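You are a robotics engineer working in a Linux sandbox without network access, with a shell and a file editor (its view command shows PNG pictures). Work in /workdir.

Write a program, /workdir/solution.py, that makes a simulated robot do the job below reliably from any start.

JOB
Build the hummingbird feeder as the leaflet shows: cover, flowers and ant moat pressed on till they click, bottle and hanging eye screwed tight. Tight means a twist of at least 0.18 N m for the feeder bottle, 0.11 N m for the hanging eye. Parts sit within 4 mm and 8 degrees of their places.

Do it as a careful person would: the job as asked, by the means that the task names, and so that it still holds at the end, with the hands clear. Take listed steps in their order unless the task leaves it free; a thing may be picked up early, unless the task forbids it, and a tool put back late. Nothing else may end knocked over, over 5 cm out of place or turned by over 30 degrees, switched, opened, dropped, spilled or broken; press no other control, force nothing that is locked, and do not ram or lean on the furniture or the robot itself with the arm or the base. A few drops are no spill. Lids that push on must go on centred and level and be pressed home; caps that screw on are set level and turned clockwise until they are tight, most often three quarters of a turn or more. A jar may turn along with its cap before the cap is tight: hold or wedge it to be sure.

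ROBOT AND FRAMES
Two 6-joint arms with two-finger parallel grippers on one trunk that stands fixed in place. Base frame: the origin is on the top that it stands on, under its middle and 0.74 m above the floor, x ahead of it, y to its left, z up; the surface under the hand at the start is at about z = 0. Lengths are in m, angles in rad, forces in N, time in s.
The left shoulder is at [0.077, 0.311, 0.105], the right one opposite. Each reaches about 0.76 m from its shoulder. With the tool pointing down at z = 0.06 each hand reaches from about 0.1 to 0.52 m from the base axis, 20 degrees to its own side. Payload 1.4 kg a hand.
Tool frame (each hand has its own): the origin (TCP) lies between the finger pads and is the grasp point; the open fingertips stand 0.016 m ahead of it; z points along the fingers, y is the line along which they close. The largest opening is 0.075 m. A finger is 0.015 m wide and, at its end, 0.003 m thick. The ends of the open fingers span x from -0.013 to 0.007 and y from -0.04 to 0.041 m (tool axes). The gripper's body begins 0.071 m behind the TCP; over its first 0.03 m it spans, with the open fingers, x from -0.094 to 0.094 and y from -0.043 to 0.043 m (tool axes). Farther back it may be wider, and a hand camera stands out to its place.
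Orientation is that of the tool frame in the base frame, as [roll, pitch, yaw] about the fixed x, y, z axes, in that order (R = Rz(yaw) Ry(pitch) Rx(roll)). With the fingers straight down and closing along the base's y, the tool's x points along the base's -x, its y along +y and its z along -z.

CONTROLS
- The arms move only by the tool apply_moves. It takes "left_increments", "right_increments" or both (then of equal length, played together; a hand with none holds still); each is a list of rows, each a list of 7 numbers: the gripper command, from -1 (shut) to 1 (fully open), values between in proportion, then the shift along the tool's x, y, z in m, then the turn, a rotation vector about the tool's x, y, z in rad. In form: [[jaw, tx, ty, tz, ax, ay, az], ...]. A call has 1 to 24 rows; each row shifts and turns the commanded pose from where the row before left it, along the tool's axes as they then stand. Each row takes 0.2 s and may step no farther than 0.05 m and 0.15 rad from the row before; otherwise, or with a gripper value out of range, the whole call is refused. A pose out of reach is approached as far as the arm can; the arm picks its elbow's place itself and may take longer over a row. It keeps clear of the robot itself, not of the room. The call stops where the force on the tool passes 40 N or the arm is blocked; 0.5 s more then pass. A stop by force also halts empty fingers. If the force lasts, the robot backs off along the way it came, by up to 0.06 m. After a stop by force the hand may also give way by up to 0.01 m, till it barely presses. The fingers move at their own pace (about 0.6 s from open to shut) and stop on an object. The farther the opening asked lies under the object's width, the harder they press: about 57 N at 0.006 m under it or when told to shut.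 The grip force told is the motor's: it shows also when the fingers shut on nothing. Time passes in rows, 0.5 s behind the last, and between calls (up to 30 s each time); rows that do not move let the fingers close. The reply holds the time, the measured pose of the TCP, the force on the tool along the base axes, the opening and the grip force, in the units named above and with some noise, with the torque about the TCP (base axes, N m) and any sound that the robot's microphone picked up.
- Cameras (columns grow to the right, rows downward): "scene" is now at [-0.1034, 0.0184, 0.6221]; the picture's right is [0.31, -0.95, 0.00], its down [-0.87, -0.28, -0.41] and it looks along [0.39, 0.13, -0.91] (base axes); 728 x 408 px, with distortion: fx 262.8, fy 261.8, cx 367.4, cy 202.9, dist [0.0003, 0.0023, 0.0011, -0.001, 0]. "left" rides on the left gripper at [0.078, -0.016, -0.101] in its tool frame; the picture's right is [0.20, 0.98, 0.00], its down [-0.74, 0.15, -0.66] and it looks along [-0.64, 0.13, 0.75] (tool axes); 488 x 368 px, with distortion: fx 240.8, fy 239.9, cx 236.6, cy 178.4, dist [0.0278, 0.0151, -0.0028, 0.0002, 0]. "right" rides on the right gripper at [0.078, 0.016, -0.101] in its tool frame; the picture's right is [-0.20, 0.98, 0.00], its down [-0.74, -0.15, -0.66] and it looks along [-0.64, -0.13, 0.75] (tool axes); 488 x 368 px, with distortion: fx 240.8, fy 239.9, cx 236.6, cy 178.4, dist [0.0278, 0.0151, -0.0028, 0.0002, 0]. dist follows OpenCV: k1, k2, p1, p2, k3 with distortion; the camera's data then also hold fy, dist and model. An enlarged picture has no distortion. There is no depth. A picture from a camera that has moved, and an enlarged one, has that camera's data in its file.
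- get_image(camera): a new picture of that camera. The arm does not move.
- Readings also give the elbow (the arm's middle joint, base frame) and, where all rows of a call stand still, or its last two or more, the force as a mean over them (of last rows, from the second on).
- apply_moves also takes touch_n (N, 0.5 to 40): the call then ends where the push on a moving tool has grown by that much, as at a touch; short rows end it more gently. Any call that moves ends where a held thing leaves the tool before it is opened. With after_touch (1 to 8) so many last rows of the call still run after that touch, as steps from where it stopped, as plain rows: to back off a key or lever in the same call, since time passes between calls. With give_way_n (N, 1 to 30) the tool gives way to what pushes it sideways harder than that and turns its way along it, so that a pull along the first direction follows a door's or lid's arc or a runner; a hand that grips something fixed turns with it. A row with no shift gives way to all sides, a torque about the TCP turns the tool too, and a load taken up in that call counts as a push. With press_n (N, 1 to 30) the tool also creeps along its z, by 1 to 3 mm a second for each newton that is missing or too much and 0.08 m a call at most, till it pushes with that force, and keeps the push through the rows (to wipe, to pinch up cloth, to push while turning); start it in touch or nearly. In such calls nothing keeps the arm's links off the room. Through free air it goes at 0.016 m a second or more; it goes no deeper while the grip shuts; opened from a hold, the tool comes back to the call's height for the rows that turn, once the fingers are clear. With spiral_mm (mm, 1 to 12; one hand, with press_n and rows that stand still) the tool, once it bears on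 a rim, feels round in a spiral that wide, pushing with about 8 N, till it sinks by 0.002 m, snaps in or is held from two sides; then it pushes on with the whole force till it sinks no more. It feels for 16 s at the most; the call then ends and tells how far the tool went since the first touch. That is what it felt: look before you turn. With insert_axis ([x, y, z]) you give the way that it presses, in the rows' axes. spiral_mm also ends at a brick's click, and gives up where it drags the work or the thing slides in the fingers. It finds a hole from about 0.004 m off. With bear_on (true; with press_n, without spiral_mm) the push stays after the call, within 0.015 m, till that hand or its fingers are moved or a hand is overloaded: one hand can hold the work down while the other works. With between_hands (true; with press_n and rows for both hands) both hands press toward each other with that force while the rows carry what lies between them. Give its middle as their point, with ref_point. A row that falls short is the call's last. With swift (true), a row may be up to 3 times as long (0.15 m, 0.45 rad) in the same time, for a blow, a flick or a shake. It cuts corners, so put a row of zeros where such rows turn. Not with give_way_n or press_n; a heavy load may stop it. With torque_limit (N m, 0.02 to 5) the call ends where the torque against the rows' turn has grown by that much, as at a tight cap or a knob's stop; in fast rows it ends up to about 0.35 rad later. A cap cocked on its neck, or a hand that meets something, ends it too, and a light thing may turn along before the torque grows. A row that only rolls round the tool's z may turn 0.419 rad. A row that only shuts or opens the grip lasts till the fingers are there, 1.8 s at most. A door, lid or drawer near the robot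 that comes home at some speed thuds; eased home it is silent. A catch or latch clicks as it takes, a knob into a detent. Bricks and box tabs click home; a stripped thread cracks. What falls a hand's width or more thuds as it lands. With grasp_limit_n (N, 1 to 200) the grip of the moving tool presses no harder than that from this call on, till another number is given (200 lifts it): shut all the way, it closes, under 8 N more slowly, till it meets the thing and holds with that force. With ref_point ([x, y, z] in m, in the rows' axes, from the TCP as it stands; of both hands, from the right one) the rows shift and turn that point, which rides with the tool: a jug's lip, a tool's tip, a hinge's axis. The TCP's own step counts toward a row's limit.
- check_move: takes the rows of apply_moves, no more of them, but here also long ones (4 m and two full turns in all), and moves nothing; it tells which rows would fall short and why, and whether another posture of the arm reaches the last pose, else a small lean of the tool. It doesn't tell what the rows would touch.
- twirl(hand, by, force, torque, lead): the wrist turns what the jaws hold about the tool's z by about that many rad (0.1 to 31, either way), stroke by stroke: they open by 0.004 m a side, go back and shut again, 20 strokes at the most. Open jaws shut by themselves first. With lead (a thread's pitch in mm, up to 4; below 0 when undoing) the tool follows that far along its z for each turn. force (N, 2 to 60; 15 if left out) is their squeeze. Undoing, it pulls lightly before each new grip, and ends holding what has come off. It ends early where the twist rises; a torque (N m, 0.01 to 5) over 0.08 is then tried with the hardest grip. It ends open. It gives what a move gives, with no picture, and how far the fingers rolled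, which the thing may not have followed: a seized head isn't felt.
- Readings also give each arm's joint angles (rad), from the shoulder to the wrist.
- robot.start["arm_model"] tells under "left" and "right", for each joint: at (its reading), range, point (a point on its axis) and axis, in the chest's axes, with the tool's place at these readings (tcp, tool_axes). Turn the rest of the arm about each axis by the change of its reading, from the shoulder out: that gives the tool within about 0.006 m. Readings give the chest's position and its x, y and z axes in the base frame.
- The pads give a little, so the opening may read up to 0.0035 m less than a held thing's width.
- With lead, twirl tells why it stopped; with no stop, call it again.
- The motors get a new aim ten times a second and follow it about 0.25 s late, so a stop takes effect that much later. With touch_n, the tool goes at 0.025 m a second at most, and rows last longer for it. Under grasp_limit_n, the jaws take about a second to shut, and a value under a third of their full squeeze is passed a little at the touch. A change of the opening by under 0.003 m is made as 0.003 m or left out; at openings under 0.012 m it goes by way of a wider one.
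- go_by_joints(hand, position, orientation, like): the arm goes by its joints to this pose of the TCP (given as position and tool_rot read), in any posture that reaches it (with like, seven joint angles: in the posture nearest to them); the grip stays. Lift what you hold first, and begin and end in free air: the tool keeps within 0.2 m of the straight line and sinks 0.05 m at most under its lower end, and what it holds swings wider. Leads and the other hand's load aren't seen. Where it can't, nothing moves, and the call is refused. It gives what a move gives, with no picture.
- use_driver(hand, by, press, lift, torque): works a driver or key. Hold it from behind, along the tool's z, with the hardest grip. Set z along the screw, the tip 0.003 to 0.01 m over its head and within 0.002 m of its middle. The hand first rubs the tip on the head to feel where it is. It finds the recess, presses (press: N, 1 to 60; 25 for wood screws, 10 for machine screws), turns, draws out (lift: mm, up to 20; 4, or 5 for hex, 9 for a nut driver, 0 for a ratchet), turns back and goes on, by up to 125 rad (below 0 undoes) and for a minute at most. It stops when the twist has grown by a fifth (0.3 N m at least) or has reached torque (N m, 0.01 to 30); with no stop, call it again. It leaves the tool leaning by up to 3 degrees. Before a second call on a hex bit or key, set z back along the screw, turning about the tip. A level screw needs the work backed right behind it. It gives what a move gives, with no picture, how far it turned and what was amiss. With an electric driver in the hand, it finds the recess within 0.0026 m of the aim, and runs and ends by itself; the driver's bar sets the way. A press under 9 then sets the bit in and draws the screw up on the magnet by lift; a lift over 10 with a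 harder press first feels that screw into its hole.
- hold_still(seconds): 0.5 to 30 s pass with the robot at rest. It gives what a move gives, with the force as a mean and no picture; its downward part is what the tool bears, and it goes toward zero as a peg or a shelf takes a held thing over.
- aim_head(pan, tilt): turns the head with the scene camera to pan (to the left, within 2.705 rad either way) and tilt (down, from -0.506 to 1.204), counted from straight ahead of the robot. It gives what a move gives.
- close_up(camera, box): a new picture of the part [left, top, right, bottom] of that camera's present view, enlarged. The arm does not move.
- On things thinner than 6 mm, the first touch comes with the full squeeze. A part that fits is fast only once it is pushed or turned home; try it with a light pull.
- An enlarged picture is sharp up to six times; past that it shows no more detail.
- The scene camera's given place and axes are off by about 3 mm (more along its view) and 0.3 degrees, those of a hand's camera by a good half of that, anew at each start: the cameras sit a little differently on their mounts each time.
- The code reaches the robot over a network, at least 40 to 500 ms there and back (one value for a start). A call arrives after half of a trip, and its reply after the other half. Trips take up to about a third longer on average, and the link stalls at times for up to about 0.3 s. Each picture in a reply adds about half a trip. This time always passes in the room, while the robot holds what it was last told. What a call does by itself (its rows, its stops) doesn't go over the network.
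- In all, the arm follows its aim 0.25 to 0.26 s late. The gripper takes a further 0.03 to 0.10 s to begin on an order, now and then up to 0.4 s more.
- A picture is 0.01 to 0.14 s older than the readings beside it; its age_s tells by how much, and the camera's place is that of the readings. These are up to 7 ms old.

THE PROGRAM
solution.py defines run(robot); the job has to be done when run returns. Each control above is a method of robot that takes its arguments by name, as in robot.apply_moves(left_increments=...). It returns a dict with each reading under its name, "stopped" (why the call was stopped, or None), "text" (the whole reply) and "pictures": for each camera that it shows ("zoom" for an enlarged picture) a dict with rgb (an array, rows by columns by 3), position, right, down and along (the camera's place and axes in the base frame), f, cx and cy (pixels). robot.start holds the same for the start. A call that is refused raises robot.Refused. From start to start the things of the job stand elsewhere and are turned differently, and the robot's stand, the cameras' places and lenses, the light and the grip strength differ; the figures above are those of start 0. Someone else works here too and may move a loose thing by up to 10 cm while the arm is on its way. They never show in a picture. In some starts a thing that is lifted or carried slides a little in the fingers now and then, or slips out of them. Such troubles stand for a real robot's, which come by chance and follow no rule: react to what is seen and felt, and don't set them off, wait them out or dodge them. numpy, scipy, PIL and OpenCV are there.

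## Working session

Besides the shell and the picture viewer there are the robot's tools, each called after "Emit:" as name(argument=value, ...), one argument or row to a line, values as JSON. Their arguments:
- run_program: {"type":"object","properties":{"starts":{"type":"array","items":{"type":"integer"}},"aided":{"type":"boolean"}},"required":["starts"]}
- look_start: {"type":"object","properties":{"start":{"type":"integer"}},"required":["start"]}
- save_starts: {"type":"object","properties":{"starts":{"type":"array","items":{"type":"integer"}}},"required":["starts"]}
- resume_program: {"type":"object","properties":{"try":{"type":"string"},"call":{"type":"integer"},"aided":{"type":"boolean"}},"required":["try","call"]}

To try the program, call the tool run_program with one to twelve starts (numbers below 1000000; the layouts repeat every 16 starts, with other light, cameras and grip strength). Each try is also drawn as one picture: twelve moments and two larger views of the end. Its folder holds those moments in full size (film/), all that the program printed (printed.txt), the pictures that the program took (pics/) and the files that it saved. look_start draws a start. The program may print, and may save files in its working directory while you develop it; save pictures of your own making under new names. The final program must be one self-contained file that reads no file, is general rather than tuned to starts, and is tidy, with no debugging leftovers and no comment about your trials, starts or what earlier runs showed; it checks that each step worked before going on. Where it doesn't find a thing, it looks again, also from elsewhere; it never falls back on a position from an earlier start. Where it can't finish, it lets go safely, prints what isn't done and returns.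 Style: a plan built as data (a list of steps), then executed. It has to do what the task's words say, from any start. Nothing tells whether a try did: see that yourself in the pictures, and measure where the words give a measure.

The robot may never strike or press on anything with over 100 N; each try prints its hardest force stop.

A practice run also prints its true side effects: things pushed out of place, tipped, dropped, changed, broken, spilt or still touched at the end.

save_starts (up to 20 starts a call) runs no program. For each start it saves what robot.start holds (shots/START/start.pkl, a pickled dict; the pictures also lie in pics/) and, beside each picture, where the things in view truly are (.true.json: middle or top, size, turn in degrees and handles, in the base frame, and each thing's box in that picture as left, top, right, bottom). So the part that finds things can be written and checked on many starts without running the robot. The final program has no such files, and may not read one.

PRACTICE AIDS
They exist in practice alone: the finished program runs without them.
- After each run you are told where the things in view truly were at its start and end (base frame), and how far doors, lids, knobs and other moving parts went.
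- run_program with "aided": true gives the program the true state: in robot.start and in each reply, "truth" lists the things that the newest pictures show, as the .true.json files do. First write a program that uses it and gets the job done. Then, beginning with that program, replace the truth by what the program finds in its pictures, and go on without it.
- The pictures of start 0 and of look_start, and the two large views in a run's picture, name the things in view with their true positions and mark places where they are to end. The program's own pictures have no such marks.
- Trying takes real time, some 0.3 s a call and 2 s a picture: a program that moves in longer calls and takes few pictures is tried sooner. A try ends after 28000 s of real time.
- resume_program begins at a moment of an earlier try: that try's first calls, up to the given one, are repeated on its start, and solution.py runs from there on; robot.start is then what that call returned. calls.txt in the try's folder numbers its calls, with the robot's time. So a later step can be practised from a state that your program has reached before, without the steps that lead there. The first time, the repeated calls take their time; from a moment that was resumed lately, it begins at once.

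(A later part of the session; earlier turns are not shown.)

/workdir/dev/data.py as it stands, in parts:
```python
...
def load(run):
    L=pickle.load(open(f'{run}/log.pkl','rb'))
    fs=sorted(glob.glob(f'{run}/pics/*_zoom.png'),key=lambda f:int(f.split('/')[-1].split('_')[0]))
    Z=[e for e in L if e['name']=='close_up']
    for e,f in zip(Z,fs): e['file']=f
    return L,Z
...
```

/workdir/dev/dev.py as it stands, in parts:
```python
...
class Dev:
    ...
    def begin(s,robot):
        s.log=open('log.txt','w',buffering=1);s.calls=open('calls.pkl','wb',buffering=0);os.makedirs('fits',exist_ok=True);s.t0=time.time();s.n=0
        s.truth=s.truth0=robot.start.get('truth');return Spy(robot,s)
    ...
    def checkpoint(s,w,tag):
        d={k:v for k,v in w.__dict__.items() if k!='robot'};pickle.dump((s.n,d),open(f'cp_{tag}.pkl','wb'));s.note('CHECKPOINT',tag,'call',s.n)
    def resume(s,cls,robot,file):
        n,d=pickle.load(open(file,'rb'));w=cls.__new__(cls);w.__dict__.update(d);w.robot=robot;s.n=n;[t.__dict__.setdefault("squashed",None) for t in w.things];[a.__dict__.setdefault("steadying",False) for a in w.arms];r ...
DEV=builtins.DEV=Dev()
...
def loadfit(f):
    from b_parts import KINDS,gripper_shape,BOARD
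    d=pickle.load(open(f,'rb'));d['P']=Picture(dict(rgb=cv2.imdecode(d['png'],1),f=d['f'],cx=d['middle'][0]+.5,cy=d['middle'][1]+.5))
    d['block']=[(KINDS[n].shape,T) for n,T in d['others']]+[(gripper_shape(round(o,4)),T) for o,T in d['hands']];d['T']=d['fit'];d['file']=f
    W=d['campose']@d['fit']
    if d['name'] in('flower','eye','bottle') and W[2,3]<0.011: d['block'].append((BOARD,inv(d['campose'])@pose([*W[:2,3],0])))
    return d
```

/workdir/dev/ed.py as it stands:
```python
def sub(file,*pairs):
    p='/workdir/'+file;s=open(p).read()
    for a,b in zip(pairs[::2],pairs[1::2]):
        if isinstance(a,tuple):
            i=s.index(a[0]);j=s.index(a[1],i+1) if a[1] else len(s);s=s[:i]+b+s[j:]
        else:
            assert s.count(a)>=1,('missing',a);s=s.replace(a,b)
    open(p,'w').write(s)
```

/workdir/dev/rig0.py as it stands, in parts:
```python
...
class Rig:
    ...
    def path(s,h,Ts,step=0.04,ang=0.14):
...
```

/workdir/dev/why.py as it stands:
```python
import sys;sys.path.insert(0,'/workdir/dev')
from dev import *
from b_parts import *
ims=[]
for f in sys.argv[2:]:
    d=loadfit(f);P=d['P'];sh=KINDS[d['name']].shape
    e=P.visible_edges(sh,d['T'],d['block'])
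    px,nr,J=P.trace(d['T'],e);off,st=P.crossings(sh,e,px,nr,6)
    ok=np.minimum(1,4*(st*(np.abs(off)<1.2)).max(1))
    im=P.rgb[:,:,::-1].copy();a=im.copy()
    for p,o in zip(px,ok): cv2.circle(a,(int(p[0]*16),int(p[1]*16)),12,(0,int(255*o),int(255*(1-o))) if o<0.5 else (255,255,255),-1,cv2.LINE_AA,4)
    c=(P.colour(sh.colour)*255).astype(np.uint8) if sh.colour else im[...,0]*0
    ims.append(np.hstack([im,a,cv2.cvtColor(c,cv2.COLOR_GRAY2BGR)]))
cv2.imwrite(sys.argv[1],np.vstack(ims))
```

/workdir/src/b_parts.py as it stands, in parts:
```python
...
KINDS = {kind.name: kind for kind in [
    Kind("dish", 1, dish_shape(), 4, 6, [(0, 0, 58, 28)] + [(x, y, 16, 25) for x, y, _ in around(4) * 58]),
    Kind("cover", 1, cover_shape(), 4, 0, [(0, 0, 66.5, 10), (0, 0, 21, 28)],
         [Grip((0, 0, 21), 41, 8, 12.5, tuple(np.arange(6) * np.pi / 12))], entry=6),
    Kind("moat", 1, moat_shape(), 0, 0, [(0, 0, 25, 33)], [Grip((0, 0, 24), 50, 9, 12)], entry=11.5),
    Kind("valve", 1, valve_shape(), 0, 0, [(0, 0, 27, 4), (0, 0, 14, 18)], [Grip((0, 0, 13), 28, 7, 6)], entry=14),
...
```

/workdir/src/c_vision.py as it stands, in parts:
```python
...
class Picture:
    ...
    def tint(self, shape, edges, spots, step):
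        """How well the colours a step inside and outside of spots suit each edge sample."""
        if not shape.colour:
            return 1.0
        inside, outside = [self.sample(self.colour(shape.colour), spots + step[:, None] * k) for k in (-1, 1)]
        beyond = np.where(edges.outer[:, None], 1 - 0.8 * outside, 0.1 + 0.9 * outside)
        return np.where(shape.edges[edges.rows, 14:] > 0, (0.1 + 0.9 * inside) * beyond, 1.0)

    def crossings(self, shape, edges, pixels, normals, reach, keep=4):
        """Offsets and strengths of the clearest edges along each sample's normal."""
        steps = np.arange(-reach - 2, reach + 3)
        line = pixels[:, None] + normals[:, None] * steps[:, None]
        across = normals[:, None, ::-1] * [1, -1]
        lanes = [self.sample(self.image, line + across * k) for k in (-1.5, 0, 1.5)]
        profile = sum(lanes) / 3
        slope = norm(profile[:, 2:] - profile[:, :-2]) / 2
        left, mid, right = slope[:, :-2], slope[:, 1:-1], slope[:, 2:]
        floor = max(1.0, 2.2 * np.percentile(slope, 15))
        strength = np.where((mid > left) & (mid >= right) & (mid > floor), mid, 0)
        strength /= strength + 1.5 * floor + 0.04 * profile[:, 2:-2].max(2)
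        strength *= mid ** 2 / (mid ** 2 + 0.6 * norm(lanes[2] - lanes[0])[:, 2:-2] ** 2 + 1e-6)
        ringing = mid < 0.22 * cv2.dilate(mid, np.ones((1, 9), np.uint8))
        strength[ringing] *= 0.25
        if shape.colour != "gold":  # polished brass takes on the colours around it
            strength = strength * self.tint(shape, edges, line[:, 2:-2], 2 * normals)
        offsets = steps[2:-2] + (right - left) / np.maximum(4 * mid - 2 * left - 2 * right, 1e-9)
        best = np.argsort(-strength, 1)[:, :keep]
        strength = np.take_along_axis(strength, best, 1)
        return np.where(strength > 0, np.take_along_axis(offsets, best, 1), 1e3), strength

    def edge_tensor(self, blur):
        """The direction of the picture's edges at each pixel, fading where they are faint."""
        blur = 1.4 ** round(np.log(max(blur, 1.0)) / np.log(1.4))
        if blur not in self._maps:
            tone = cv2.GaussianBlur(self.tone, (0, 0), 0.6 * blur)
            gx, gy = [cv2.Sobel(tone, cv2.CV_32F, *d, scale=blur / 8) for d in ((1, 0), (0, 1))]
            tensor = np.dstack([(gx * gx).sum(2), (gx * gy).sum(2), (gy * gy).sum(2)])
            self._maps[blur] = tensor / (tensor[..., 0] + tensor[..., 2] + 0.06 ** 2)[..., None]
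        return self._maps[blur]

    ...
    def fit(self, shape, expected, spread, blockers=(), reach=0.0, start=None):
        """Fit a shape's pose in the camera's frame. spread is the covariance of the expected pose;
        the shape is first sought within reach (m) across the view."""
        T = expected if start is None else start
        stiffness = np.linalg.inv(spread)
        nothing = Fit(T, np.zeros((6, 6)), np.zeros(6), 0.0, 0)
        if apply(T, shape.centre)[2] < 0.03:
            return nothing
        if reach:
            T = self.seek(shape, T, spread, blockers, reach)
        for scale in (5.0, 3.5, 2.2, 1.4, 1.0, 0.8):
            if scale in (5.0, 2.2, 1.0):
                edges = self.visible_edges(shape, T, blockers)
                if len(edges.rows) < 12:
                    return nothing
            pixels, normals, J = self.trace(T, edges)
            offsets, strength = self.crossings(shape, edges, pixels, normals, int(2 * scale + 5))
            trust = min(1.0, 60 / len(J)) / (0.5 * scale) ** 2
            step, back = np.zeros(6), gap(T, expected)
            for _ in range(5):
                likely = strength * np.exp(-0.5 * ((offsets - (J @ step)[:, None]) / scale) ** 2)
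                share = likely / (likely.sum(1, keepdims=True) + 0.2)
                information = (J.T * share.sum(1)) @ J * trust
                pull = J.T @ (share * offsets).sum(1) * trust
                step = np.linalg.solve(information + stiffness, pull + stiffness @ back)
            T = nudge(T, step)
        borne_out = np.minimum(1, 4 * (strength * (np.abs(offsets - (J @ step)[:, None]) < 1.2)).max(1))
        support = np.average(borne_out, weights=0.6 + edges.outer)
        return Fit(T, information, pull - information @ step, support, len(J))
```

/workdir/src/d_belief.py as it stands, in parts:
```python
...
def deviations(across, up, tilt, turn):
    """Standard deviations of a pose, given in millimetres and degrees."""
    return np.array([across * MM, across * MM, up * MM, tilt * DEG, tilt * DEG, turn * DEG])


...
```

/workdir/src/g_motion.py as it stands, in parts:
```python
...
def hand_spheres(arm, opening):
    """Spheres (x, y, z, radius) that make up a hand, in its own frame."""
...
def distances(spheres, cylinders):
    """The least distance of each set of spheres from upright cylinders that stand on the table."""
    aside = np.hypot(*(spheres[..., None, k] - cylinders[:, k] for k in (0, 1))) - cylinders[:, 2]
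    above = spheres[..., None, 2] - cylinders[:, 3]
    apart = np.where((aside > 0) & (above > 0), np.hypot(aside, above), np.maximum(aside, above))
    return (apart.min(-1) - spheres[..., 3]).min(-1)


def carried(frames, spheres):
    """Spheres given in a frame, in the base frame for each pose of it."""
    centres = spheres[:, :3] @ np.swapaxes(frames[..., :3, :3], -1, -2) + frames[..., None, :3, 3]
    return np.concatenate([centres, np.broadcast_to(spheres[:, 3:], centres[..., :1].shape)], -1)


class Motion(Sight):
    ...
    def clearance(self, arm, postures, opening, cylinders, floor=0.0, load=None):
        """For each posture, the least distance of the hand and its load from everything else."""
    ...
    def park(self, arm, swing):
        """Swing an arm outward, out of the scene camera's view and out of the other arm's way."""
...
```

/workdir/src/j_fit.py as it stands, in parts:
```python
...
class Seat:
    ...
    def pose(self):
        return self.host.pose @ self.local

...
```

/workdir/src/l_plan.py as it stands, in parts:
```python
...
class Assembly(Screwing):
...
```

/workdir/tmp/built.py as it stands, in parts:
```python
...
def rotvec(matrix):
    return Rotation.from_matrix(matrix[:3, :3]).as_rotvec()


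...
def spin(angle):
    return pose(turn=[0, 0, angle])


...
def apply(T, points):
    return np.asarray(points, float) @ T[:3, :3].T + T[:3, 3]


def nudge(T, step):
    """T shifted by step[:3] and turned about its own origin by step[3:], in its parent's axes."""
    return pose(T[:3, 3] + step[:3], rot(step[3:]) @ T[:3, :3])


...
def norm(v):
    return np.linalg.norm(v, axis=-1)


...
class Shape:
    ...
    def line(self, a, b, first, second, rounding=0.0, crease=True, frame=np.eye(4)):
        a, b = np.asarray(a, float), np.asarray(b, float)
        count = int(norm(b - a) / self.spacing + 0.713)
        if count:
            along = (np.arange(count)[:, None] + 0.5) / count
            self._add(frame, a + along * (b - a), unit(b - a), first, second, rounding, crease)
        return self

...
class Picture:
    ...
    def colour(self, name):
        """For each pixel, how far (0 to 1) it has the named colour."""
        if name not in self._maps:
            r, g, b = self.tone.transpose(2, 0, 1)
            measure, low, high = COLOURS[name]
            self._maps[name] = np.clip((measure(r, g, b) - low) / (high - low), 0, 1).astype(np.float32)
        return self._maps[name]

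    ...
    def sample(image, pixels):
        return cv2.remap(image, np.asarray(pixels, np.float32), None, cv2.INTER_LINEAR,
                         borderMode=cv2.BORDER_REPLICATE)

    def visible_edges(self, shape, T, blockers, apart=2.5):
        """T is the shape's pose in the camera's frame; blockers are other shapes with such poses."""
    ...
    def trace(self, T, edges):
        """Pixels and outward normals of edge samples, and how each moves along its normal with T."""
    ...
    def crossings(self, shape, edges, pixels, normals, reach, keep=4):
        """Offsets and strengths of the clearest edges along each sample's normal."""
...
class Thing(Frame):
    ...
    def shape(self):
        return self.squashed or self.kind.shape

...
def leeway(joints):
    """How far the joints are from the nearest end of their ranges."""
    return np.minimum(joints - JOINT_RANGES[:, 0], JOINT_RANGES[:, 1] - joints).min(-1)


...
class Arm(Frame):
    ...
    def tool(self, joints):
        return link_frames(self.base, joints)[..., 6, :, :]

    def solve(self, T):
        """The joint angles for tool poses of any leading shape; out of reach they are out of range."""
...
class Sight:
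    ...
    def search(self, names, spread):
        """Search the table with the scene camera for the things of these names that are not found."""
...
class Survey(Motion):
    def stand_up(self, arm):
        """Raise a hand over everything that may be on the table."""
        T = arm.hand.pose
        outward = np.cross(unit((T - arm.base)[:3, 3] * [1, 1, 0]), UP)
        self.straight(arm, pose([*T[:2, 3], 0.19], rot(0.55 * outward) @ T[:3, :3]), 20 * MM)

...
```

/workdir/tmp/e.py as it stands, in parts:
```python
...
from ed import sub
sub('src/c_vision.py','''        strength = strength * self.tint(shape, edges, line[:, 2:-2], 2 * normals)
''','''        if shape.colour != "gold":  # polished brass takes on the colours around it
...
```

View /workdir/tmp/a.png

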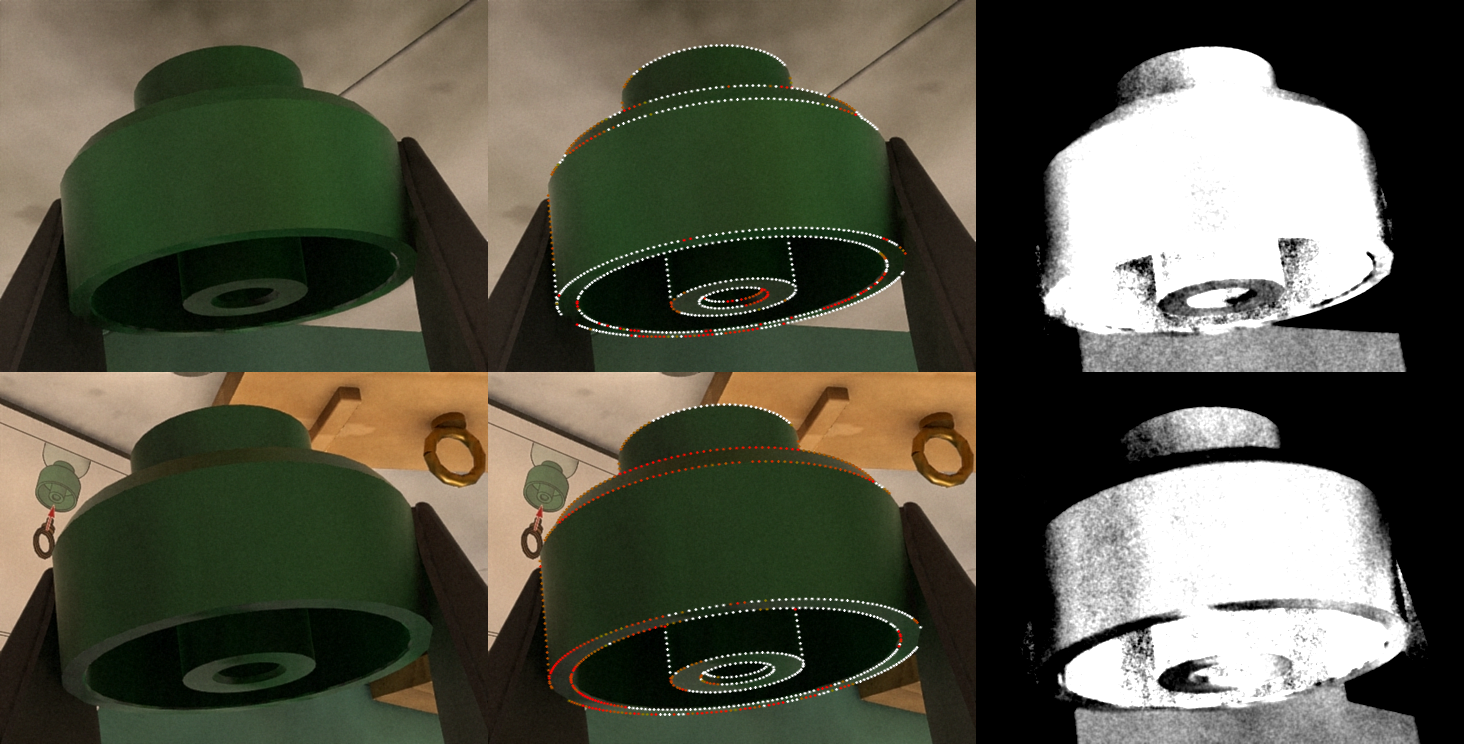

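```bash
cd /workdir && cat > tmp/sup.py <<'E'
import sys;sys.path.insert(0,'/workdir/dev')
from dev import *
from b_parts import *
from d_belief import deviations
import glob,random
random.seed(int(sys.argv[1]));rng=np.random.default_rng(0)
F=sorted(glob.glob('runs/03[01]_*/fits/*.pkl'))
by={}
for f in F: by.setdefault(f.split('_')[-1][:-4],[]).append(f)
def meas(P,sh,T,bl):
    e=P.visible_edges(sh,T,bl)
    if len(e.rows)<30: return None
    px,nr,J=P.trace(T,e);w=0.6+e.outer
    off,st=P.crossings(sh,e,px,nr,6);a=np.minimum(1,4*(st*(np.abs(off)<1.2)).max(1))
    c=sh.colour;sh.colour=None
    off,st=P.crossings(sh,e,px,nr,6);sh.colour=c;b=np.minimum(1,4*(st*(np.abs(off)<1.2)).max(1));b2=np.minimum(1,2.5*(st*(np.abs(off)<1.2)).max(1))
    col=1.0
    if c:
        m=sh.edges[e.rows,14]>0
        col=P.sample(P.colour(c),(px-4*nr)[m][None])[0].mean() if m.sum()>3 else 1
    return [np.average(v,weights=w) for v in (a,b,b2)]+[col,len(px)]
out=[]
for k,fs in sorted(by.items())[int(sys.argv[1])::2]:
    random.shuffle(fs)
    sup=[pickle.load(open(f,'rb'))['support'] for f in fs]
    low=[f for f,s in zip(fs,sup) if 0.42<s<0.66][:60]
    for f in set(fs[:50]+low):
        d=loadfit(f);sh=KINDS[k].shape
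        if d['support']<0.42: continue
        m=meas(d['P'],sh,d['T'],d['block'])
        if m: out.append((k,f,d['cam'],True,*m))
        for _ in range(2):
            a=rng.uniform(0,6.3);r=rng.uniform(0.35,0.9)*sh.radius
            T=nudge(d['T'],np.r_[r*np.cos(a),r*np.sin(a),0,rng.normal(0,0.2,3)])
            ft=d['P'].fit(sh,T,np.diag(deviations(2,2,4,4)**2),d['block'])
            if norm(apply(ft.pose,sh.centre)-apply(d['T'],sh.centre))<0.003: continue
            m=meas(d['P'],sh,ft.pose,d['block'])
            if m: out.append((k,f,d['cam'],False,*m))
pickle.dump(out,open(f'tmp/sup{sys.argv[1]}.pkl','wb'))
E
time (python3 tmp/sup.py 0 & python3 tmp/sup.py 1; wait)
cat > tmp/sup2.py <<'E'
import pickle,numpy as np
o=pickle.load(open('tmp/sup0.pkl','rb'))+pickle.load(open('tmp/sup1.pkl','rb'))
np.set_printoptions(precision=2,suppress=True,linewidth=200)
for k in sorted({r[0] for r in o}):
    T=np.array([r[4:] for r in o if r[0]==k and r[3]]);F=np.array([r[4:] for r in o if r[0]==k and not r[3]])
    print(f'{k:7s}',len(T),*[f'{n}: T{np.percentile(T[:,i],[0,5,50])} F{np.percentile(F[:,i],[50,95,100])}' for i,n in enumerate(('tint','plain','plain2','col'))])
E
python3 tmp/sup2.py
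```

```text
bottle  52 tint: T[0.45 0.6  0.83] F[0.12 0.25 0.4 ] plain: T[0.45 0.65 0.89] F[0.19 0.3  0.4 ] plain2: T[0.41 0.64 0.88] F[0.15 0.26 0.34] col: T[0.   0.   0.26] F[0.1 1.  1. ]
cover   50 tint: T[0.77 0.8  0.91] F[0.08 0.14 0.27] plain: T[0.82 0.89 0.95] F[0.18 0.29 0.34] plain2: T[0.81 0.86 0.93] F[0.14 0.25 0.3 ] col: T[0.89 0.95 0.99] F[0.78 0.98 1.  ]
dish    93 tint: T[0.42 0.48 0.72] F[0.08 0.17 0.28] plain: T[0.62 0.68 0.82] F[0.19 0.3  0.36] plain2: T[0.58 0.64 0.79] F[0.14 0.24 0.3 ] col: T[0.81 0.91 0.97] F[0.52 0.84 0.99]
eye     51 tint: T[0.48 0.58 0.85] F[0.27 0.4  0.91] plain: T[0.48 0.58 0.85] F[0.27 0.4  0.91] plain2: T[0.45 0.54 0.82] F[0.21 0.32 0.86] col: T[0.19 0.21 0.46] F[0.15 0.49 0.88]
flower  103 tint: T[0.07 0.08 0.19] F[0.08 0.14 0.28] plain: T[0.11 0.16 0.28] F[0.23 0.3  0.55] plain2: T[0.11 0.15 0.26] F[0.17 0.23 0.51] col: T[0.4  0.46 0.59] F[0.45 0.71 0.86]
moat    71 tint: T[0.48 0.52 0.72] F[0.1  0.17 0.24] plain: T[0.76 0.79 0.85] F[0.21 0.31 0.39] plain2: T[0.72 0.75 0.83] F[0.16 0.24 0.32] col: T[0.59 0.6  0.81] F[0.6  0.81 0.89]
perch   76 tint: T[0.61 0.63 0.71] F[0.06 0.33 0.62] plain: T[0.8  0.85 0.95] F[0.25 0.48 0.72] plain2: T[0.75 0.84 0.94] F[0.19 0.44 0.71] col: T[0.41 0.5  0.74] F[0.23 0.52 0.8 ]
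ring    35 tint: T[0.23 0.26 0.39] F[0.06 0.18 0.25] plain: T[0.3  0.31 0.45] F[0.23 0.34 0.41] plain2: T[0.28 0.3  0.43] F[0.18 0.29 0.38] col: T[0.55 0.61 0.85] F[0.41 0.63 0.73]
valve   50 tint: T[0.8  0.83 0.9 ] F[0.2  0.28 0.31] plain: T[0.8  0.83 0.9 ] F[0.2  0.28 0.31] plain2: T[0.77 0.8  0.88] F[0.15 0.2  0.28] col: T[1. 1. 1.] F[1. 1. 1.]
real	0m55.909s
user	1m22.791s
sys	0m5.057s
```

```bash
cd /workdir && python3 - <<'E'
import sys;sys.path.insert(0,'dev')
from ed import sub
sub('src/c_vision.py',
'"""Offsets and strengths of the clearest edges along each sample\'s normal."""','"""Offsets, strengths and tints of the clearest edges along each sample\'s normal."""',
('        if shape.colour != "gold":','    def edge_tensor'),'''        tint = np.ones_like(strength)
        if shape.colour != "gold":  # polished brass takes on the colours around it
            tint *= self.tint(shape, edges, line[:, 2:-2], 2 * normals)
        offsets = steps[2:-2] + (right - left) / np.maximum(4 * mid - 2 * left - 2 * right, 1e-9)
        best = np.argsort(-strength * tint, 1)[:, :keep]
        return [np.take_along_axis(v, best, 1) for v in (np.where(strength > 0, offsets, 1e3), strength, tint)]

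''',
'offsets, strength = self.crossings(','offsets, strength, tint = self.crossings(',
'likely = strength * np.exp','likely = strength * tint * np.exp',
'        borne_out = np.minimum(1, 4 * (strength * (np.abs(offsets - (J @ step)[:, None]) < 1.2)).max(1))\n',
'        met = np.abs(offsets - (J @ step)[:, None]) < 1.2\n        borne_out = np.minimum(1, (met * strength * (1.5 + 2.5 * tint)).max(1))\n')
sub('dev/why.py','off,st=P.cross','off,st,ti=P.cross','4*(st*(np','(st*(1.5+2.5*ti)*(np')
sub('tmp/sup.py','runs/03[01]_','runs/031_',('    off,st=P.crossings','    col=1.0'),'''    off,st,ti=P.crossings(sh,e,px,nr,6);st=st*(np.abs(off)<1.2);c=sh.colour
    a,b,b2=[np.minimum(1,(st*k).max(1)) for k in (4*ti,1.5+2.5*ti,1+3*ti)]
''')
E
(python3 tmp/sup.py 0 & python3 tmp/sup.py 1; wait); python3 tmp/sup2.py | cut -c1-150
```

```text
bottle  50 tint: T[0.67 0.81 0.92] F[0.12 0.25 0.36] plain: T[0.88 0.9  0.94] F[0.16 0.28 0.36] plain2: T[0.88 0.9  0.94] F[0.15 0.27 0.36] col: T[0. 
cover   50 tint: T[0.8  0.82 0.89] F[0.08 0.14 0.2 ] plain: T[0.89 0.9  0.94] F[0.12 0.2  0.33] plain2: T[0.87 0.89 0.94] F[0.11 0.19 0.31] col: T[0.9
dish    65 tint: T[0.42 0.48 0.78] F[0.08 0.16 0.21] plain: T[0.59 0.68 0.82] F[0.13 0.24 0.34] plain2: T[0.55 0.64 0.8 ] F[0.11 0.22 0.31] col: T[0.9
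eye     50 tint: T[0.75 0.85 0.9 ] F[0.27 0.42 0.72] plain: T[0.75 0.85 0.9 ] F[0.27 0.42 0.72] plain2: T[0.75 0.85 0.9 ] F[0.27 0.42 0.72] col: T[0.3
flower  50 tint: T[0.77 0.82 0.95] F[0.07 0.16 0.41] plain: T[0.8  0.85 0.98] F[0.12 0.22 0.43] plain2: T[0.79 0.84 0.98] F[0.1  0.2  0.42] col: T[0.9
moat    45 tint: T[0.48 0.52 0.88] F[0.1  0.17 0.2 ] plain: T[0.8  0.82 0.9 ] F[0.15 0.23 0.27] plain2: T[0.77 0.8  0.9 ] F[0.14 0.21 0.25] col: T[0.5
perch   57 tint: T[0.61 0.63 0.81] F[0.05 0.26 0.41] plain: T[0.88 0.89 0.94] F[0.14 0.35 0.59] plain2: T[0.85 0.87 0.94] F[0.12 0.32 0.58] col: T[0.4
ring    17 tint: T[0.23 0.27 0.57] F[0.04 0.14 0.2 ] plain: T[0.31 0.37 0.59] F[0.1  0.22 0.23] plain2: T[0.3  0.35 0.58] F[0.08 0.2  0.22] col: T[0.5
valve   47 tint: T[0.77 0.83 0.9 ] F[0.18 0.27 0.43] plain: T[0.77 0.83 0.9 ] F[0.18 0.27 0.43] plain2: T[0.77 0.83 0.9 ] F[0.18 0.27 0.43] col: T[1. 
```

```bash
cd /workdir && for r in 030_start2 031_start8; do echo == $r; grep -v -E 'follow|trim|route| at (left|right)' runs/$r/log.txt | awk '/CHECKPOINT flower0/{p=1} /CHECKPOINT ring0/{p=0} p' | cut -c1-150 | head -40; done; grep -h 'look scene ring' runs/03*/log.txt | cut -c1-120 | head -20
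```

```text
== 030_start2
 519  781.3 CHECKPOINT flower0 call 519
 519  781.3 CARRY ring 2.51 left 0.10 False
 522  790.0 .look left ring sup 0.81 360 sur 6 d [0.3 -0.1 1.0] [-0.9 -0.3 0.3] at [269.1 392.4 20.8] 0.44
 522  790.0   align [-0.3 0.5 -0.7] [-0.7 -0.5 -0.4] [-0.1 0.2 -0.1 -0.3 -0.2 -0.1]
 524  792.4 .look left ring sup 0.79 359 sur 1 d [-0.0 -0.0 -0.1] [-0.2 -0.1 0.1] at [269.1 392.4 20.8] 0.51
 524  792.4   align [0.2 0.3 -0.5] [0.0 -0.3 -0.1] [0.2 0.2 -0.4 0.0 -0.3 -0.0]
 525  794.7 gripped ring 27.40 29
 527  797.8 .look left ring sup 0.70 343 sur 6 d [-0.9 -0.0 0.7] [-0.3 -4.2 5.0] at [-0.0 0.1 18.5] 0.90
 529  802.9 .look left ring sup 0.72 343 sur 0 d [-0.0 0.0 -0.0] [0.1 -0.2 0.1] at [-0.0 0.1 18.5] 0.26
 530  802.9 .look left cover sup 0.79 683 sur 1 d [-0.5 -0.1 -0.1] [0.1 -0.0 -0.0] at [-0.3 0.2 23.4] 0.10
 530  802.9   offset [-0.8 0.5 32.7] [-0.1 0.0 -0.0]
 532  806.3 .look left ring sup 0.75 347 sur 1 d [-0.0 0.1 -0.2] [-0.0 0.2 -0.2] at [0.0 0.1 18.4] 0.36
 533  806.3 .look left cover sup 0.73 611 sur 1 d [0.1 -0.2 0.0] [0.0 0.0 0.0] at [-0.3 0.2 23.4] 0.10
 533  806.3   offset [-0.5 0.2 20.7] [-0.3 -0.0 0.0]
 533  806.3   align [1.0 -0.4 -0.7] [-0.1 -0.5 -0.0] [2.8 -1.1 -0.4 -0.2 -0.7 -0.0]
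 542  818.2 .look left ring sup 0.73 347 sur 1 d [0.0 0.0 -0.2] [0.1 -0.2 0.1] at [0.0 0.1 18.4] 0.20
 543  818.2 .look left cover sup 0.75 613 sur 3 d [0.7 0.4 0.4] [0.0 0.0 0.0] at [-0.3 0.2 23.4] 0.10
 543  818.2   offset [0.3 -0.2 18.8] [-0.1 0.1 -0.0]
 543  818.2   align [0.1 -0.2 1.2] [-0.2 -0.6 -0.0] [-0.3 -0.2 0.8 -0.1 -0.4 -0.0]
 548  825.8 .look left cover sup 0.80 741 sur 4 d [0.7 0.3 0.1] [0.1 -0.1 -0.1] at [-0.3 0.2 23.4] 0.11
 549  825.8 .look left ring sup 0.74 176 sur 6 d [-0.6 -1.1 -0.1] [-4.0 0.6 0.8] at [-0.8 -0.5 9.8] 4.02
 549  825.8 off ring [-0.8 -0.5 -0.9] [0.0 -4.1 -0.0] 5
== 031_start8
 508  878.9 CHECKPOINT flower0 call 508
 508  878.9 CARRY ring 1.64 left 0.10 False
 511  887.5 .look left ring sup 0.91 358 sur 2 d [1.0 0.0 0.2] [-0.3 -1.2 1.0] at [391.3 384.9 20.8] 0.20
 511  887.5   align [1.2 1.5 1.4] [0.3 -0.5 -1.6] [0.6 0.7 0.2 0.1 -0.2 -0.5]
 513  890.5 .look left ring sup 0.88 364 sur 1 d [-0.1 0.2 0.2] [-0.1 0.3 -0.4] at [391.3 384.9 20.8] 0.24
 513  890.5   align [-0.1 0.3 0.3] [0.0 -0.1 0.4] [-0.1 0.3 0.3 0.0 -0.1 0.1]
 514  897.1 gripped ring 28.10 29
 516  900.7 .look left ring sup 0.67 353 sur 52 d [0.2 -2.3 -4.6] [-1.6 -4.7 2.8] at [5.7 -0.3 15.3] 2.24
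 518  906.4 .look left ring sup 0.59 353 sur 3 d [0.0 0.1 -0.3] [-0.4 -1.9 2.1] at [5.7 -0.3 15.2] 0.31
 519  906.4 .look left cover sup 0.88 654 sur 2 d [-0.5 0.2 0.5] [-0.1 -0.0 -0.0] at [-0.2 0.0 22.2] 0.08
 519  906.4   offset [1.0 1.1 29.8] [-0.2 -0.2 -0.0]
 521  910.6 .look left ring sup 0.67 349 sur 3 d [-0.0 -0.0 -0.0] [0.0 -2.0 2.2] at [5.8 -0.3 15.2] 0.34
 522  910.6 .look left cover sup 0.83 602 sur 1 d [-0.3 -0.1 0.0] [0.0 -0.0 -0.0] at [-0.2 0.0 22.2] 0.08
 522  910.6   offset [0.1 1.2 19.4] [0.2 0.1 0.0]
 522  910.6   align [0.0 -1.5 1.1] [-0.7 -0.6 -0.0] [-0.4 -3.5 0.7 -0.6 -0.5 -0.0]
 525  916.2 .look left ring sup 0.67 350 sur 3 d [0.0 -0.0 -0.1] [0.1 -1.6 1.9] at [5.8 -0.3 15.2] 0.10
 526  916.2 .look left cover sup 0.83 606 sur 1 d [-0.2 -0.0 -0.1] [-0.0 0.0 0.0] at [-0.2 0.0 22.2] 0.08
 526  916.2   offset [0.5 0.0 19.7] [-0.0 -0.2 0.0]
 526  916.2   align [-0.0 -0.2 0.8] [-0.3 -0.4 -0.0] [-0.4 -0.3 0.5 -0.3 -0.3 -0.0]
 531  925.4 .look left cover sup 0.89 747 sur 1 d [0.2 0.2 0.3] [0.0 0.1 0.1] at [-0.2 -0.0 22.2] 0.08
 532  925.4 .look left ring sup 0.81 185 sur 1 d [0.2 0.4 0.3] [-0.0 -0.3 -0.1] at [-0.1 -0.4 10.4] 0.28
 532  925.4 off ring [-0.1 -0.4 0.2] [0.2 0.2 0.0] 5
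  47   30.8 .look scene ring sup 0.92 186 sur 0 d [0.0 0.0 0.0] [0.0 0.0 0.0] at [301.2 457.3 21.1] 0.04
  47   32.5 .look scene ring sup 0.93 142 sur 0 d [0.0 0.0 0.0] [0.0 0.0 0.0] at [525.4 362.5 21.1] 0.03
  48   33.7 .look scene ring sup 0.98 187 sur 0 d [0.0 0.0 0.0] [0.0 0.0 0.0] at [268.9 391.9 21.1] 0.03
  48   28.9 .look scene ring sup 0.93 193 sur 0 d [0.0 0.0 0.0] [0.0 0.0 0.0] at [268.5 338.5 21.0] 0.09
  46   40.7 .look scene ring sup 0.92 156 sur 0 d [0.0 0.0 0.0] [0.0 0.0 0.0] at [411.7 381.9 21.0] 0.05
  47   36.8 .look scene ring sup 0.92 183 sur 0 d [0.0 0.0 0.0] [0.0 0.0 0.0] at [391.3 324.0 21.1] 0.05
 237  400.8 .look scene ring sup 0.93 177 sur 1 d [-0.2 -0.2 0.5] [0.2 -0.1 -0.2] at [391.9 324.1 21.1] 0.09
  47   30.4 .look scene ring sup 0.91 196 sur 0 d [0.0 0.0 0.0] [0.0 0.0 0.0] at [408.8 318.1 21.1] 0.03
 125  200.7 .look scene ring sup 0.90 200 sur 0 d [-0.1 -0.1 0.3] [0.1 -0.1 0.0] at [409.0 318.4 21.1] 0.08
  46   29.9 .look scene ring sup 0.98 224 sur 0 d [0.0 0.0 0.0] [0.0 0.0 0.0] at [288.7 355.5 21.1] 0.05
 568  772.9 .look scene ring sup 0.33 228 sur 0 d [0.0 0.0 0.0] [0.0 0.0 0.0] at [279.5 342.0 21.0] 0.00
 569  772.9 .look scene ring sup 0.30 173 sur 0 d [0.0 0.0 0.0] [0.0 0.0 0.0] at [689.5 92.0 21.0] 0.00
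 570  772.9 .look scene ring sup 0.33 176 sur 0 d [0.0 0.0 0.0] [0.0 0.0 0.0] at [622.0 129.5 21.0] 0.00
 571  772.9 .look scene ring sup 0.30 180 sur 0 d [0.0 0.0 0.0] [0.0 0.0 0.0] at [572.0 369.5 21.0] 0.00
 572  772.9 .look scene ring sup 0.20 171 sur 0 d [0.0 0.0 0.0] [0.0 0.0 0.0] at [642.0 347.0 21.0] 0.00
 573  772.9 .look scene ring sup 0.14 302 sur 0 d [0.0 0.0 0.0] [0.0 0.0 0.0] at [110.0 -304.0 21.0] 0.00
 574  772.9 .look scene ring sup 0.10 275 sur 0 d [0.0 0.0 0.0] [0.0 0.0 0.0] at [32.5 378.0 21.0] 0.00
 591  787.7 .look scene ring sup 0.29 218 sur 0 d [0.0 0.0 0.0] [0.0 0.0 0.0] at [279.5 342.0 21.0] 0.00
 592  787.7 .look scene ring sup 0.28 175 sur 0 d [0.0 0.0 0.0] [0.0 0.0 0.0] at [572.0 367.0 21.0] 0.00
 593  787.7 .look scene ring sup 0.29 178 sur 0 d [0.0 0.0 0.0] [0.0 0.0 0.0] at [689.5 87.0 21.0] 0.00
```

```bash
cd /workdir && grep -h '!!' runs/031_start{6,7,10}/log.txt | grep -v -i -E 'heard|mean force' | cut -c1-330 | head -8
cat > solution.py <<'E'
import sys;sys.path.insert(0,'/workdir/dev')
from dev import *
from l_plan import *
def run(robot):
    w=Assembly(robot);DEV.begin(robot);out=[]
    for a in w.arms: w.stand_up(a)
    w.park(w.arms[0],0.0);w.park(w.arms[1],0.0)
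    rng=np.random.default_rng(0)
    for arm in w.arms:
        n=0
        while n<220:
            p=rng.uniform([-0.05,-0.2,0.02],[0.2,0.2,0.2]);p[2]=rng.choice([0.025,0.06,p[2]])
            T=pose(p)@spin(rng.uniform(-3.2,3.2))@DOWN@pose(turn=[0,-rng.uniform(-0.2,0.9),0])
            q=arm.solve(T)
            if leeway(q)<0.08: continue
            c=w.clearance(arm,q[None],0.075,np.array([(0,0,0,2.0)]),-1)[0]
            if not 0.02<c<0.11: continue
            # go by way of a point farther out
            mid=q.copy();mid[0]=q[0]*0.3
            Ts=arm.tool(np.vstack([np.linspace(arm.aim,mid,8),np.linspace(mid,q,9)[1:]]))
            rows=[[1.0,*map(float,(inv(A)@B)[:3,3]),*map(float,rotvec(inv(A)@B))] for A,B in zip(Ts,Ts[1:])]
            r=robot.check_move(**{arm.name+'_increments':rows});n+=1
            out.append((arm.name,Ts[1:],r['text']))
    pickle.dump(out,open('probe.pkl','wb'));DEV.checkpoint(w,'probe')
E
```

```text
 452  730.8 !! apply_moves None left hand out of reach, approached as far as the arm can: row 19 (row 19: the arm can't take that pose from this posture; short by 0.019 m and 0.07 rad)
 101  181.9 !! apply_moves None left hand out of reach, approached as far as the arm can: row 9 (row 9: the arm would meet the robot's body; short by 0.004 m and 0.017 rad)
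 113  195.0 !! apply_moves None left hand out of reach, approached as far as the arm can: row 4 (row 4: the arm would meet the robot's body; short by 0.005 m and 0.0 rad)
 120  201.5 !! apply_moves None left hand out of reach, approached as far as the arm can: row 1 (row 1: the arm would meet the robot's body; short by 0.005 m and 0.017 rad)
 126  205.8 !! apply_moves None left hand out of reach, approached as far as the arm can: row 1 (row 1: the arm would meet the robot's body; short by 0.005 m and 0.017 rad)
 145  224.9 !! apply_moves None left hand out of reach, approached as far as the arm can: row 6 (row 6: the arm would meet the robot's body; short by 0.006 m and 0.0 rad)
 154  234.8 !! apply_moves None left hand out of reach, approached as far as the arm can: row 6 (row 6: the arm would meet the robot's body; short by 0.003 m and 0.0 rad)
```

Emit:
run_program(
  starts=[0],
)

```text
start 0: the program ran to its end; ended at 56 s after 444 calls; force stops 0; side effects: none; picture: runs/032_start0/film.png
truly, at the start (base frame, m): float valve middle [0.293, 0.004, 0.009], turned -90.0 degrees; perch middle [0.4, -0.011, 0.005], turned 173.0 degrees; perch middle [0.342, -0.076, 0.005], turned 175.0 degrees; perch middle [0.416, -0.151, 0.005], turned -162.0 degrees; perch middle [0.321, -0.217, 0.005], turned 159.0 degrees; sealing ring middle [0.371, 0.363, 0.023], turned -96.0 degrees; feeder cover middle [0.187, -0.142, 0.014], turned -113.0 degrees; flower port middle [0.312, 0.512, 0.016], turned -96.0 degrees; flower port middle [0.306, 0.457, 0.016], turned -96.0 degrees; flower port middle [0.3, 0.403, 0.016], turned -96.0 degrees; flower port middle [0.294, 0.348, 0.016], turned -96.0 degrees; feeder bottle middle [0.384, 0.477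, 0.059], turned -96.0 degrees; ant moat middle [0.287, -0.311, 0.017], turned -99.0 degrees; hanging eye middle [0.378, 0.422, 0.026], turned -96.0 degrees; parts board middle [0.349, 0.433, 0.011], turned -96.0 degrees; feeder dish middle [0.288, 0.15, 0.02], turned -90.0 degrees
truly, at the end (base frame, m): float valve middle [0.293, 0.004, 0.009], turned -90.0 degrees; perch middle [0.4, -0.011, 0.005], turned 173.0 degrees; perch middle [0.342, -0.076, 0.005], turned 175.0 degrees; perch middle [0.416, -0.151, 0.005], turned -162.0 degrees; perch middle [0.321, -0.217, 0.005], turned 159.0 degrees; sealing ring middle [0.371, 0.363, 0.023], turned -96.0 degrees; feeder cover middle [0.187, -0.142, 0.014], turned -113.0 degrees; flower port middle [0.312, 0.512, 0.016], turned -96.0 degrees; flower port middle [0.306, 0.457, 0.016], turned -96.0 degrees; flower port middle [0.3, 0.403, 0.016], turned -96.0 degrees; flower port middle [0.294, 0.348, 0.016], turned -96.0 degrees; feeder bottle middle [0.384, 0.477, 0.059], turned -96.0 degrees; ant moat middle [0.287, -0.311, 0.017], turned -99.0 degrees; hanging eye middle [0.378, 0.422, 0.026], turned -96.0 degrees; parts board middle [0.349, 0.433, 0.011], turned -96.0 degrees; feeder dish middle [0.288, 0.15, 0.02], turned -90.0 degrees
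```

```bash
cd /workdir && cat > tmp/pr.py <<'E'
import sys;sys.path.insert(0,'/workdir/dev')
from dev import *
from l_plan import *
o=pickle.load(open('runs/032_start0/probe.pkl','rb'));w=DEV.resume(Assembly,None,'runs/032_start0/cp_probe.pkl')
for x in o[:3]: print(x[2][:500])
D=[]
for name,Ts,t in o:
    arm=w.arms[name=='right']
    m=re.search(r"row (\d+): ([^;]*)",t)
    k=int(m.group(1))-1 if m else len(Ts)
    for i in range(max(0,k-2),k): D.append((arm,Ts[i],0))
    if m and 'body' in m.group(2): D.append((arm,Ts[k],1))
pickle.dump([(a.name,T,y) for a,T,y in D],open('tmp/pr.pkl','wb'))
y=np.array([d[2] for d in D]);print(len(y),y.sum())
c=np.array([w.clearance(a,a.solve(T)[None],0.075,np.array(HEAD_POLE),-1)[0] for a,T,_ in D])/MM
print(np.percentile(c[y==1],[0,10,50,90,95,99,100]).round(),np.percentile(c[y==0],[0,1,5,10,50]).round())
E
python3 tmp/pr.py
```

```text
every row is in reach
every row is in reach
every row is in reach
941 61
[-72. -32.  -7.  29.  38.  41.  43.] [-81. -22. -10.  -0.  37.]
```

```bash
cd /workdir && cat >> tmp/pr.py <<'E'
S=np.array([carried(T,hand_spheres(a,0.075)) for a,T,_ in D]);n=S.shape[1]
groups=dict(tips=range(0,18),fing=range(18,42),body=range(42,51),wrist=range(51,54),cam=range(54,57))
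from scipy.optimize import minimize
def dist(p):
    cyl=np.array([[p[0],p[1],0,2.0],[p[0],p[1],p[7],p[8]]])
    return np.min([distances(S[:,list(g)],cyl)-p[2+i] for i,g in enumerate(groups.values())],0)
def loss(p): return np.logaddexp(0,dist(p/1000)/0.003*(2*y-1)).sum()
r=minimize(loss,[0,0,50,50,50,50,50,20,40],method='Powell');print(r.x.round(),r.fun)
c=dist(r.x/1000)/MM;print(np.percentile(c[y==1],[0,10,50,90,95,99,100]).round(),np.percentile(c[y==0],[0,1,5,10,50]).round())
for i in np.flatnonzero((y==1)&(c>4)|(y==0)&(c<-8))[:25]:
    print(y[i],c[i].round(),D[i][0].name,(D[i][1][:3,3]/MM).round(),[int(distances(S[i,list(g)],np.array([[0,0,0,2.0]]))/MM) for g in groups.values()],D[i][0].solve(D[i][1]).round(1))
E
python3 tmp/pr.py | tail -28
```

```text
[-72. -32.  -7.  29.  38.  41.  43.] [-81. -22. -10.  -0.  37.]
[  -3.    3. -408.  -88.   21.   28. -809.  258.   48.] 399.12734207120866
[-52. -10.   8.  48.  52.  58.  66.] [-23.  -5.   2.   6.  34.]
1 11.0 left [ 69. -29.  25.] [42, 40, 38, 71, 62] [-1.4  0.2  1.8  1.1  0.1 -1.9]
1 52.0 left [126. 180.  60.] [192, 154, 121, 150, 239] [-1.2 -0.5  2.2  1.3  0.1  0.7]
1 51.0 left [103. 155.  60.] [146, 119, 97, 145, 236] [-1.2 -0.4  2.2  1.5  0.3  1.7]
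1 26.0 left [ -45. -111.   57.] [75, 55, 45, 88, 165] [-2.   0.7  1.   1.6 -0.6 -1.7]
1 42.0 left [  89. -180.   60.] [156, 136, 126, 166, 207] [-1.4  0.8  0.8  1.4  0.6  1.4]
1 8.0 left [  54. -166.   25.] [129, 110, 98, 147, 202] [-1.5  0.9  0.7  1.6  0.6  1.7]
1 44.0 left [  58. -147.   60.] [115, 95, 88, 128, 162] [-1.4  0.6  1.   1.5  0.1 -1.8]
1 29.0 left [  58. -188.   59.] [155, 123, 111, 142, 160] [-1.4  0.5  1.3  0.8  0.8  0.9]
1 16.0 left [  78. -181.   38.] [186, 145, 120, 60, 41] [-1.6  0.4  1.6  0.4 -0.1 -0.1]
1 51.0 left [ 91. 149.  60.] [141, 118, 107, 122, 91] [-1.4 -0.5  2.2  1.4 -0.3 -1.6]
1 21.0 left [  84. -173.   29.] [149, 130, 123, 160, 187] [-1.4  0.8  0.8  1.5 -0.1 -1.7]
1 17.0 left [104. 146.  25.] [154, 119, 86, 112, 210] [-1.4 -0.4  2.3  1.2  0.1  1. ]
1 6.0 left [ 74. -86.  25.] [75, 41, 27, 57, 83] [-1.5  0.2  1.9  0.5  0.3  0.4]
1 10.0 left [ 88. 165.  25.] [144, 129, 123, 165, 144] [-1.1 -0.3  2.3  1.2  0.1 -0.8]
1 66.0 left [129. 194.  75.] [205, 177, 149, 184, 273] [-1.  -0.7  2.2  1.4  0.2  0.9]
1 5.0 left [165.   9.  60.] [161, 125, 96, 29, 21] [-1.5  0.2  1.7  1.3 -0.7 -1.6]
1 8.0 left [107. 161.  25.] [159, 154, 152, 192, 117] [-0.9 -0.3  2.3  1.2  0.1 -1. ]
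1 8.0 left [ 43. -92.  25.] [58, 38, 29, 66, 118] [-1.5  0.4  1.6  1.   0.6  1.2]
1 9.0 left [116. 135.  25.] [137, 90, 62, 97, 183] [-1.6 -0.3  2.3  1.2 -0.1  1.4]
0 -21.0 left [108.  49.  60.] [101, 57, 9, 4, 104] [-1.6  0.1  1.8  1.4 -0.1  1. ]
1 14.0 left [ 110. -155.   25.] [185, 163, 143, 107, 51] [-1.5  0.6  1.2  1.  -0.2 -0.6]
1 32.0 right [ 19. -65.  60.] [45, 50, 51, 86, 172] [ 1.4 -0.6  2.4  0.7 -0.6 -0.7]
1 48.0 right [ 117. -175.   60.] [191, 162, 146, 126, 74] [ 1.4 -0.4  2.2  1.6  0.4  2. ]
1 46.0 right [ 47. 153.  60.] [118, 92, 81, 112, 133] [ 1.5  0.6  1.1  1.2 -0.5 -1. ]
1 6.0 right [149. -20.  34.] [114, 60, 24, 51, 125] [ 1.5  0.3  1.6  1.3  0.1 -1. ]
```

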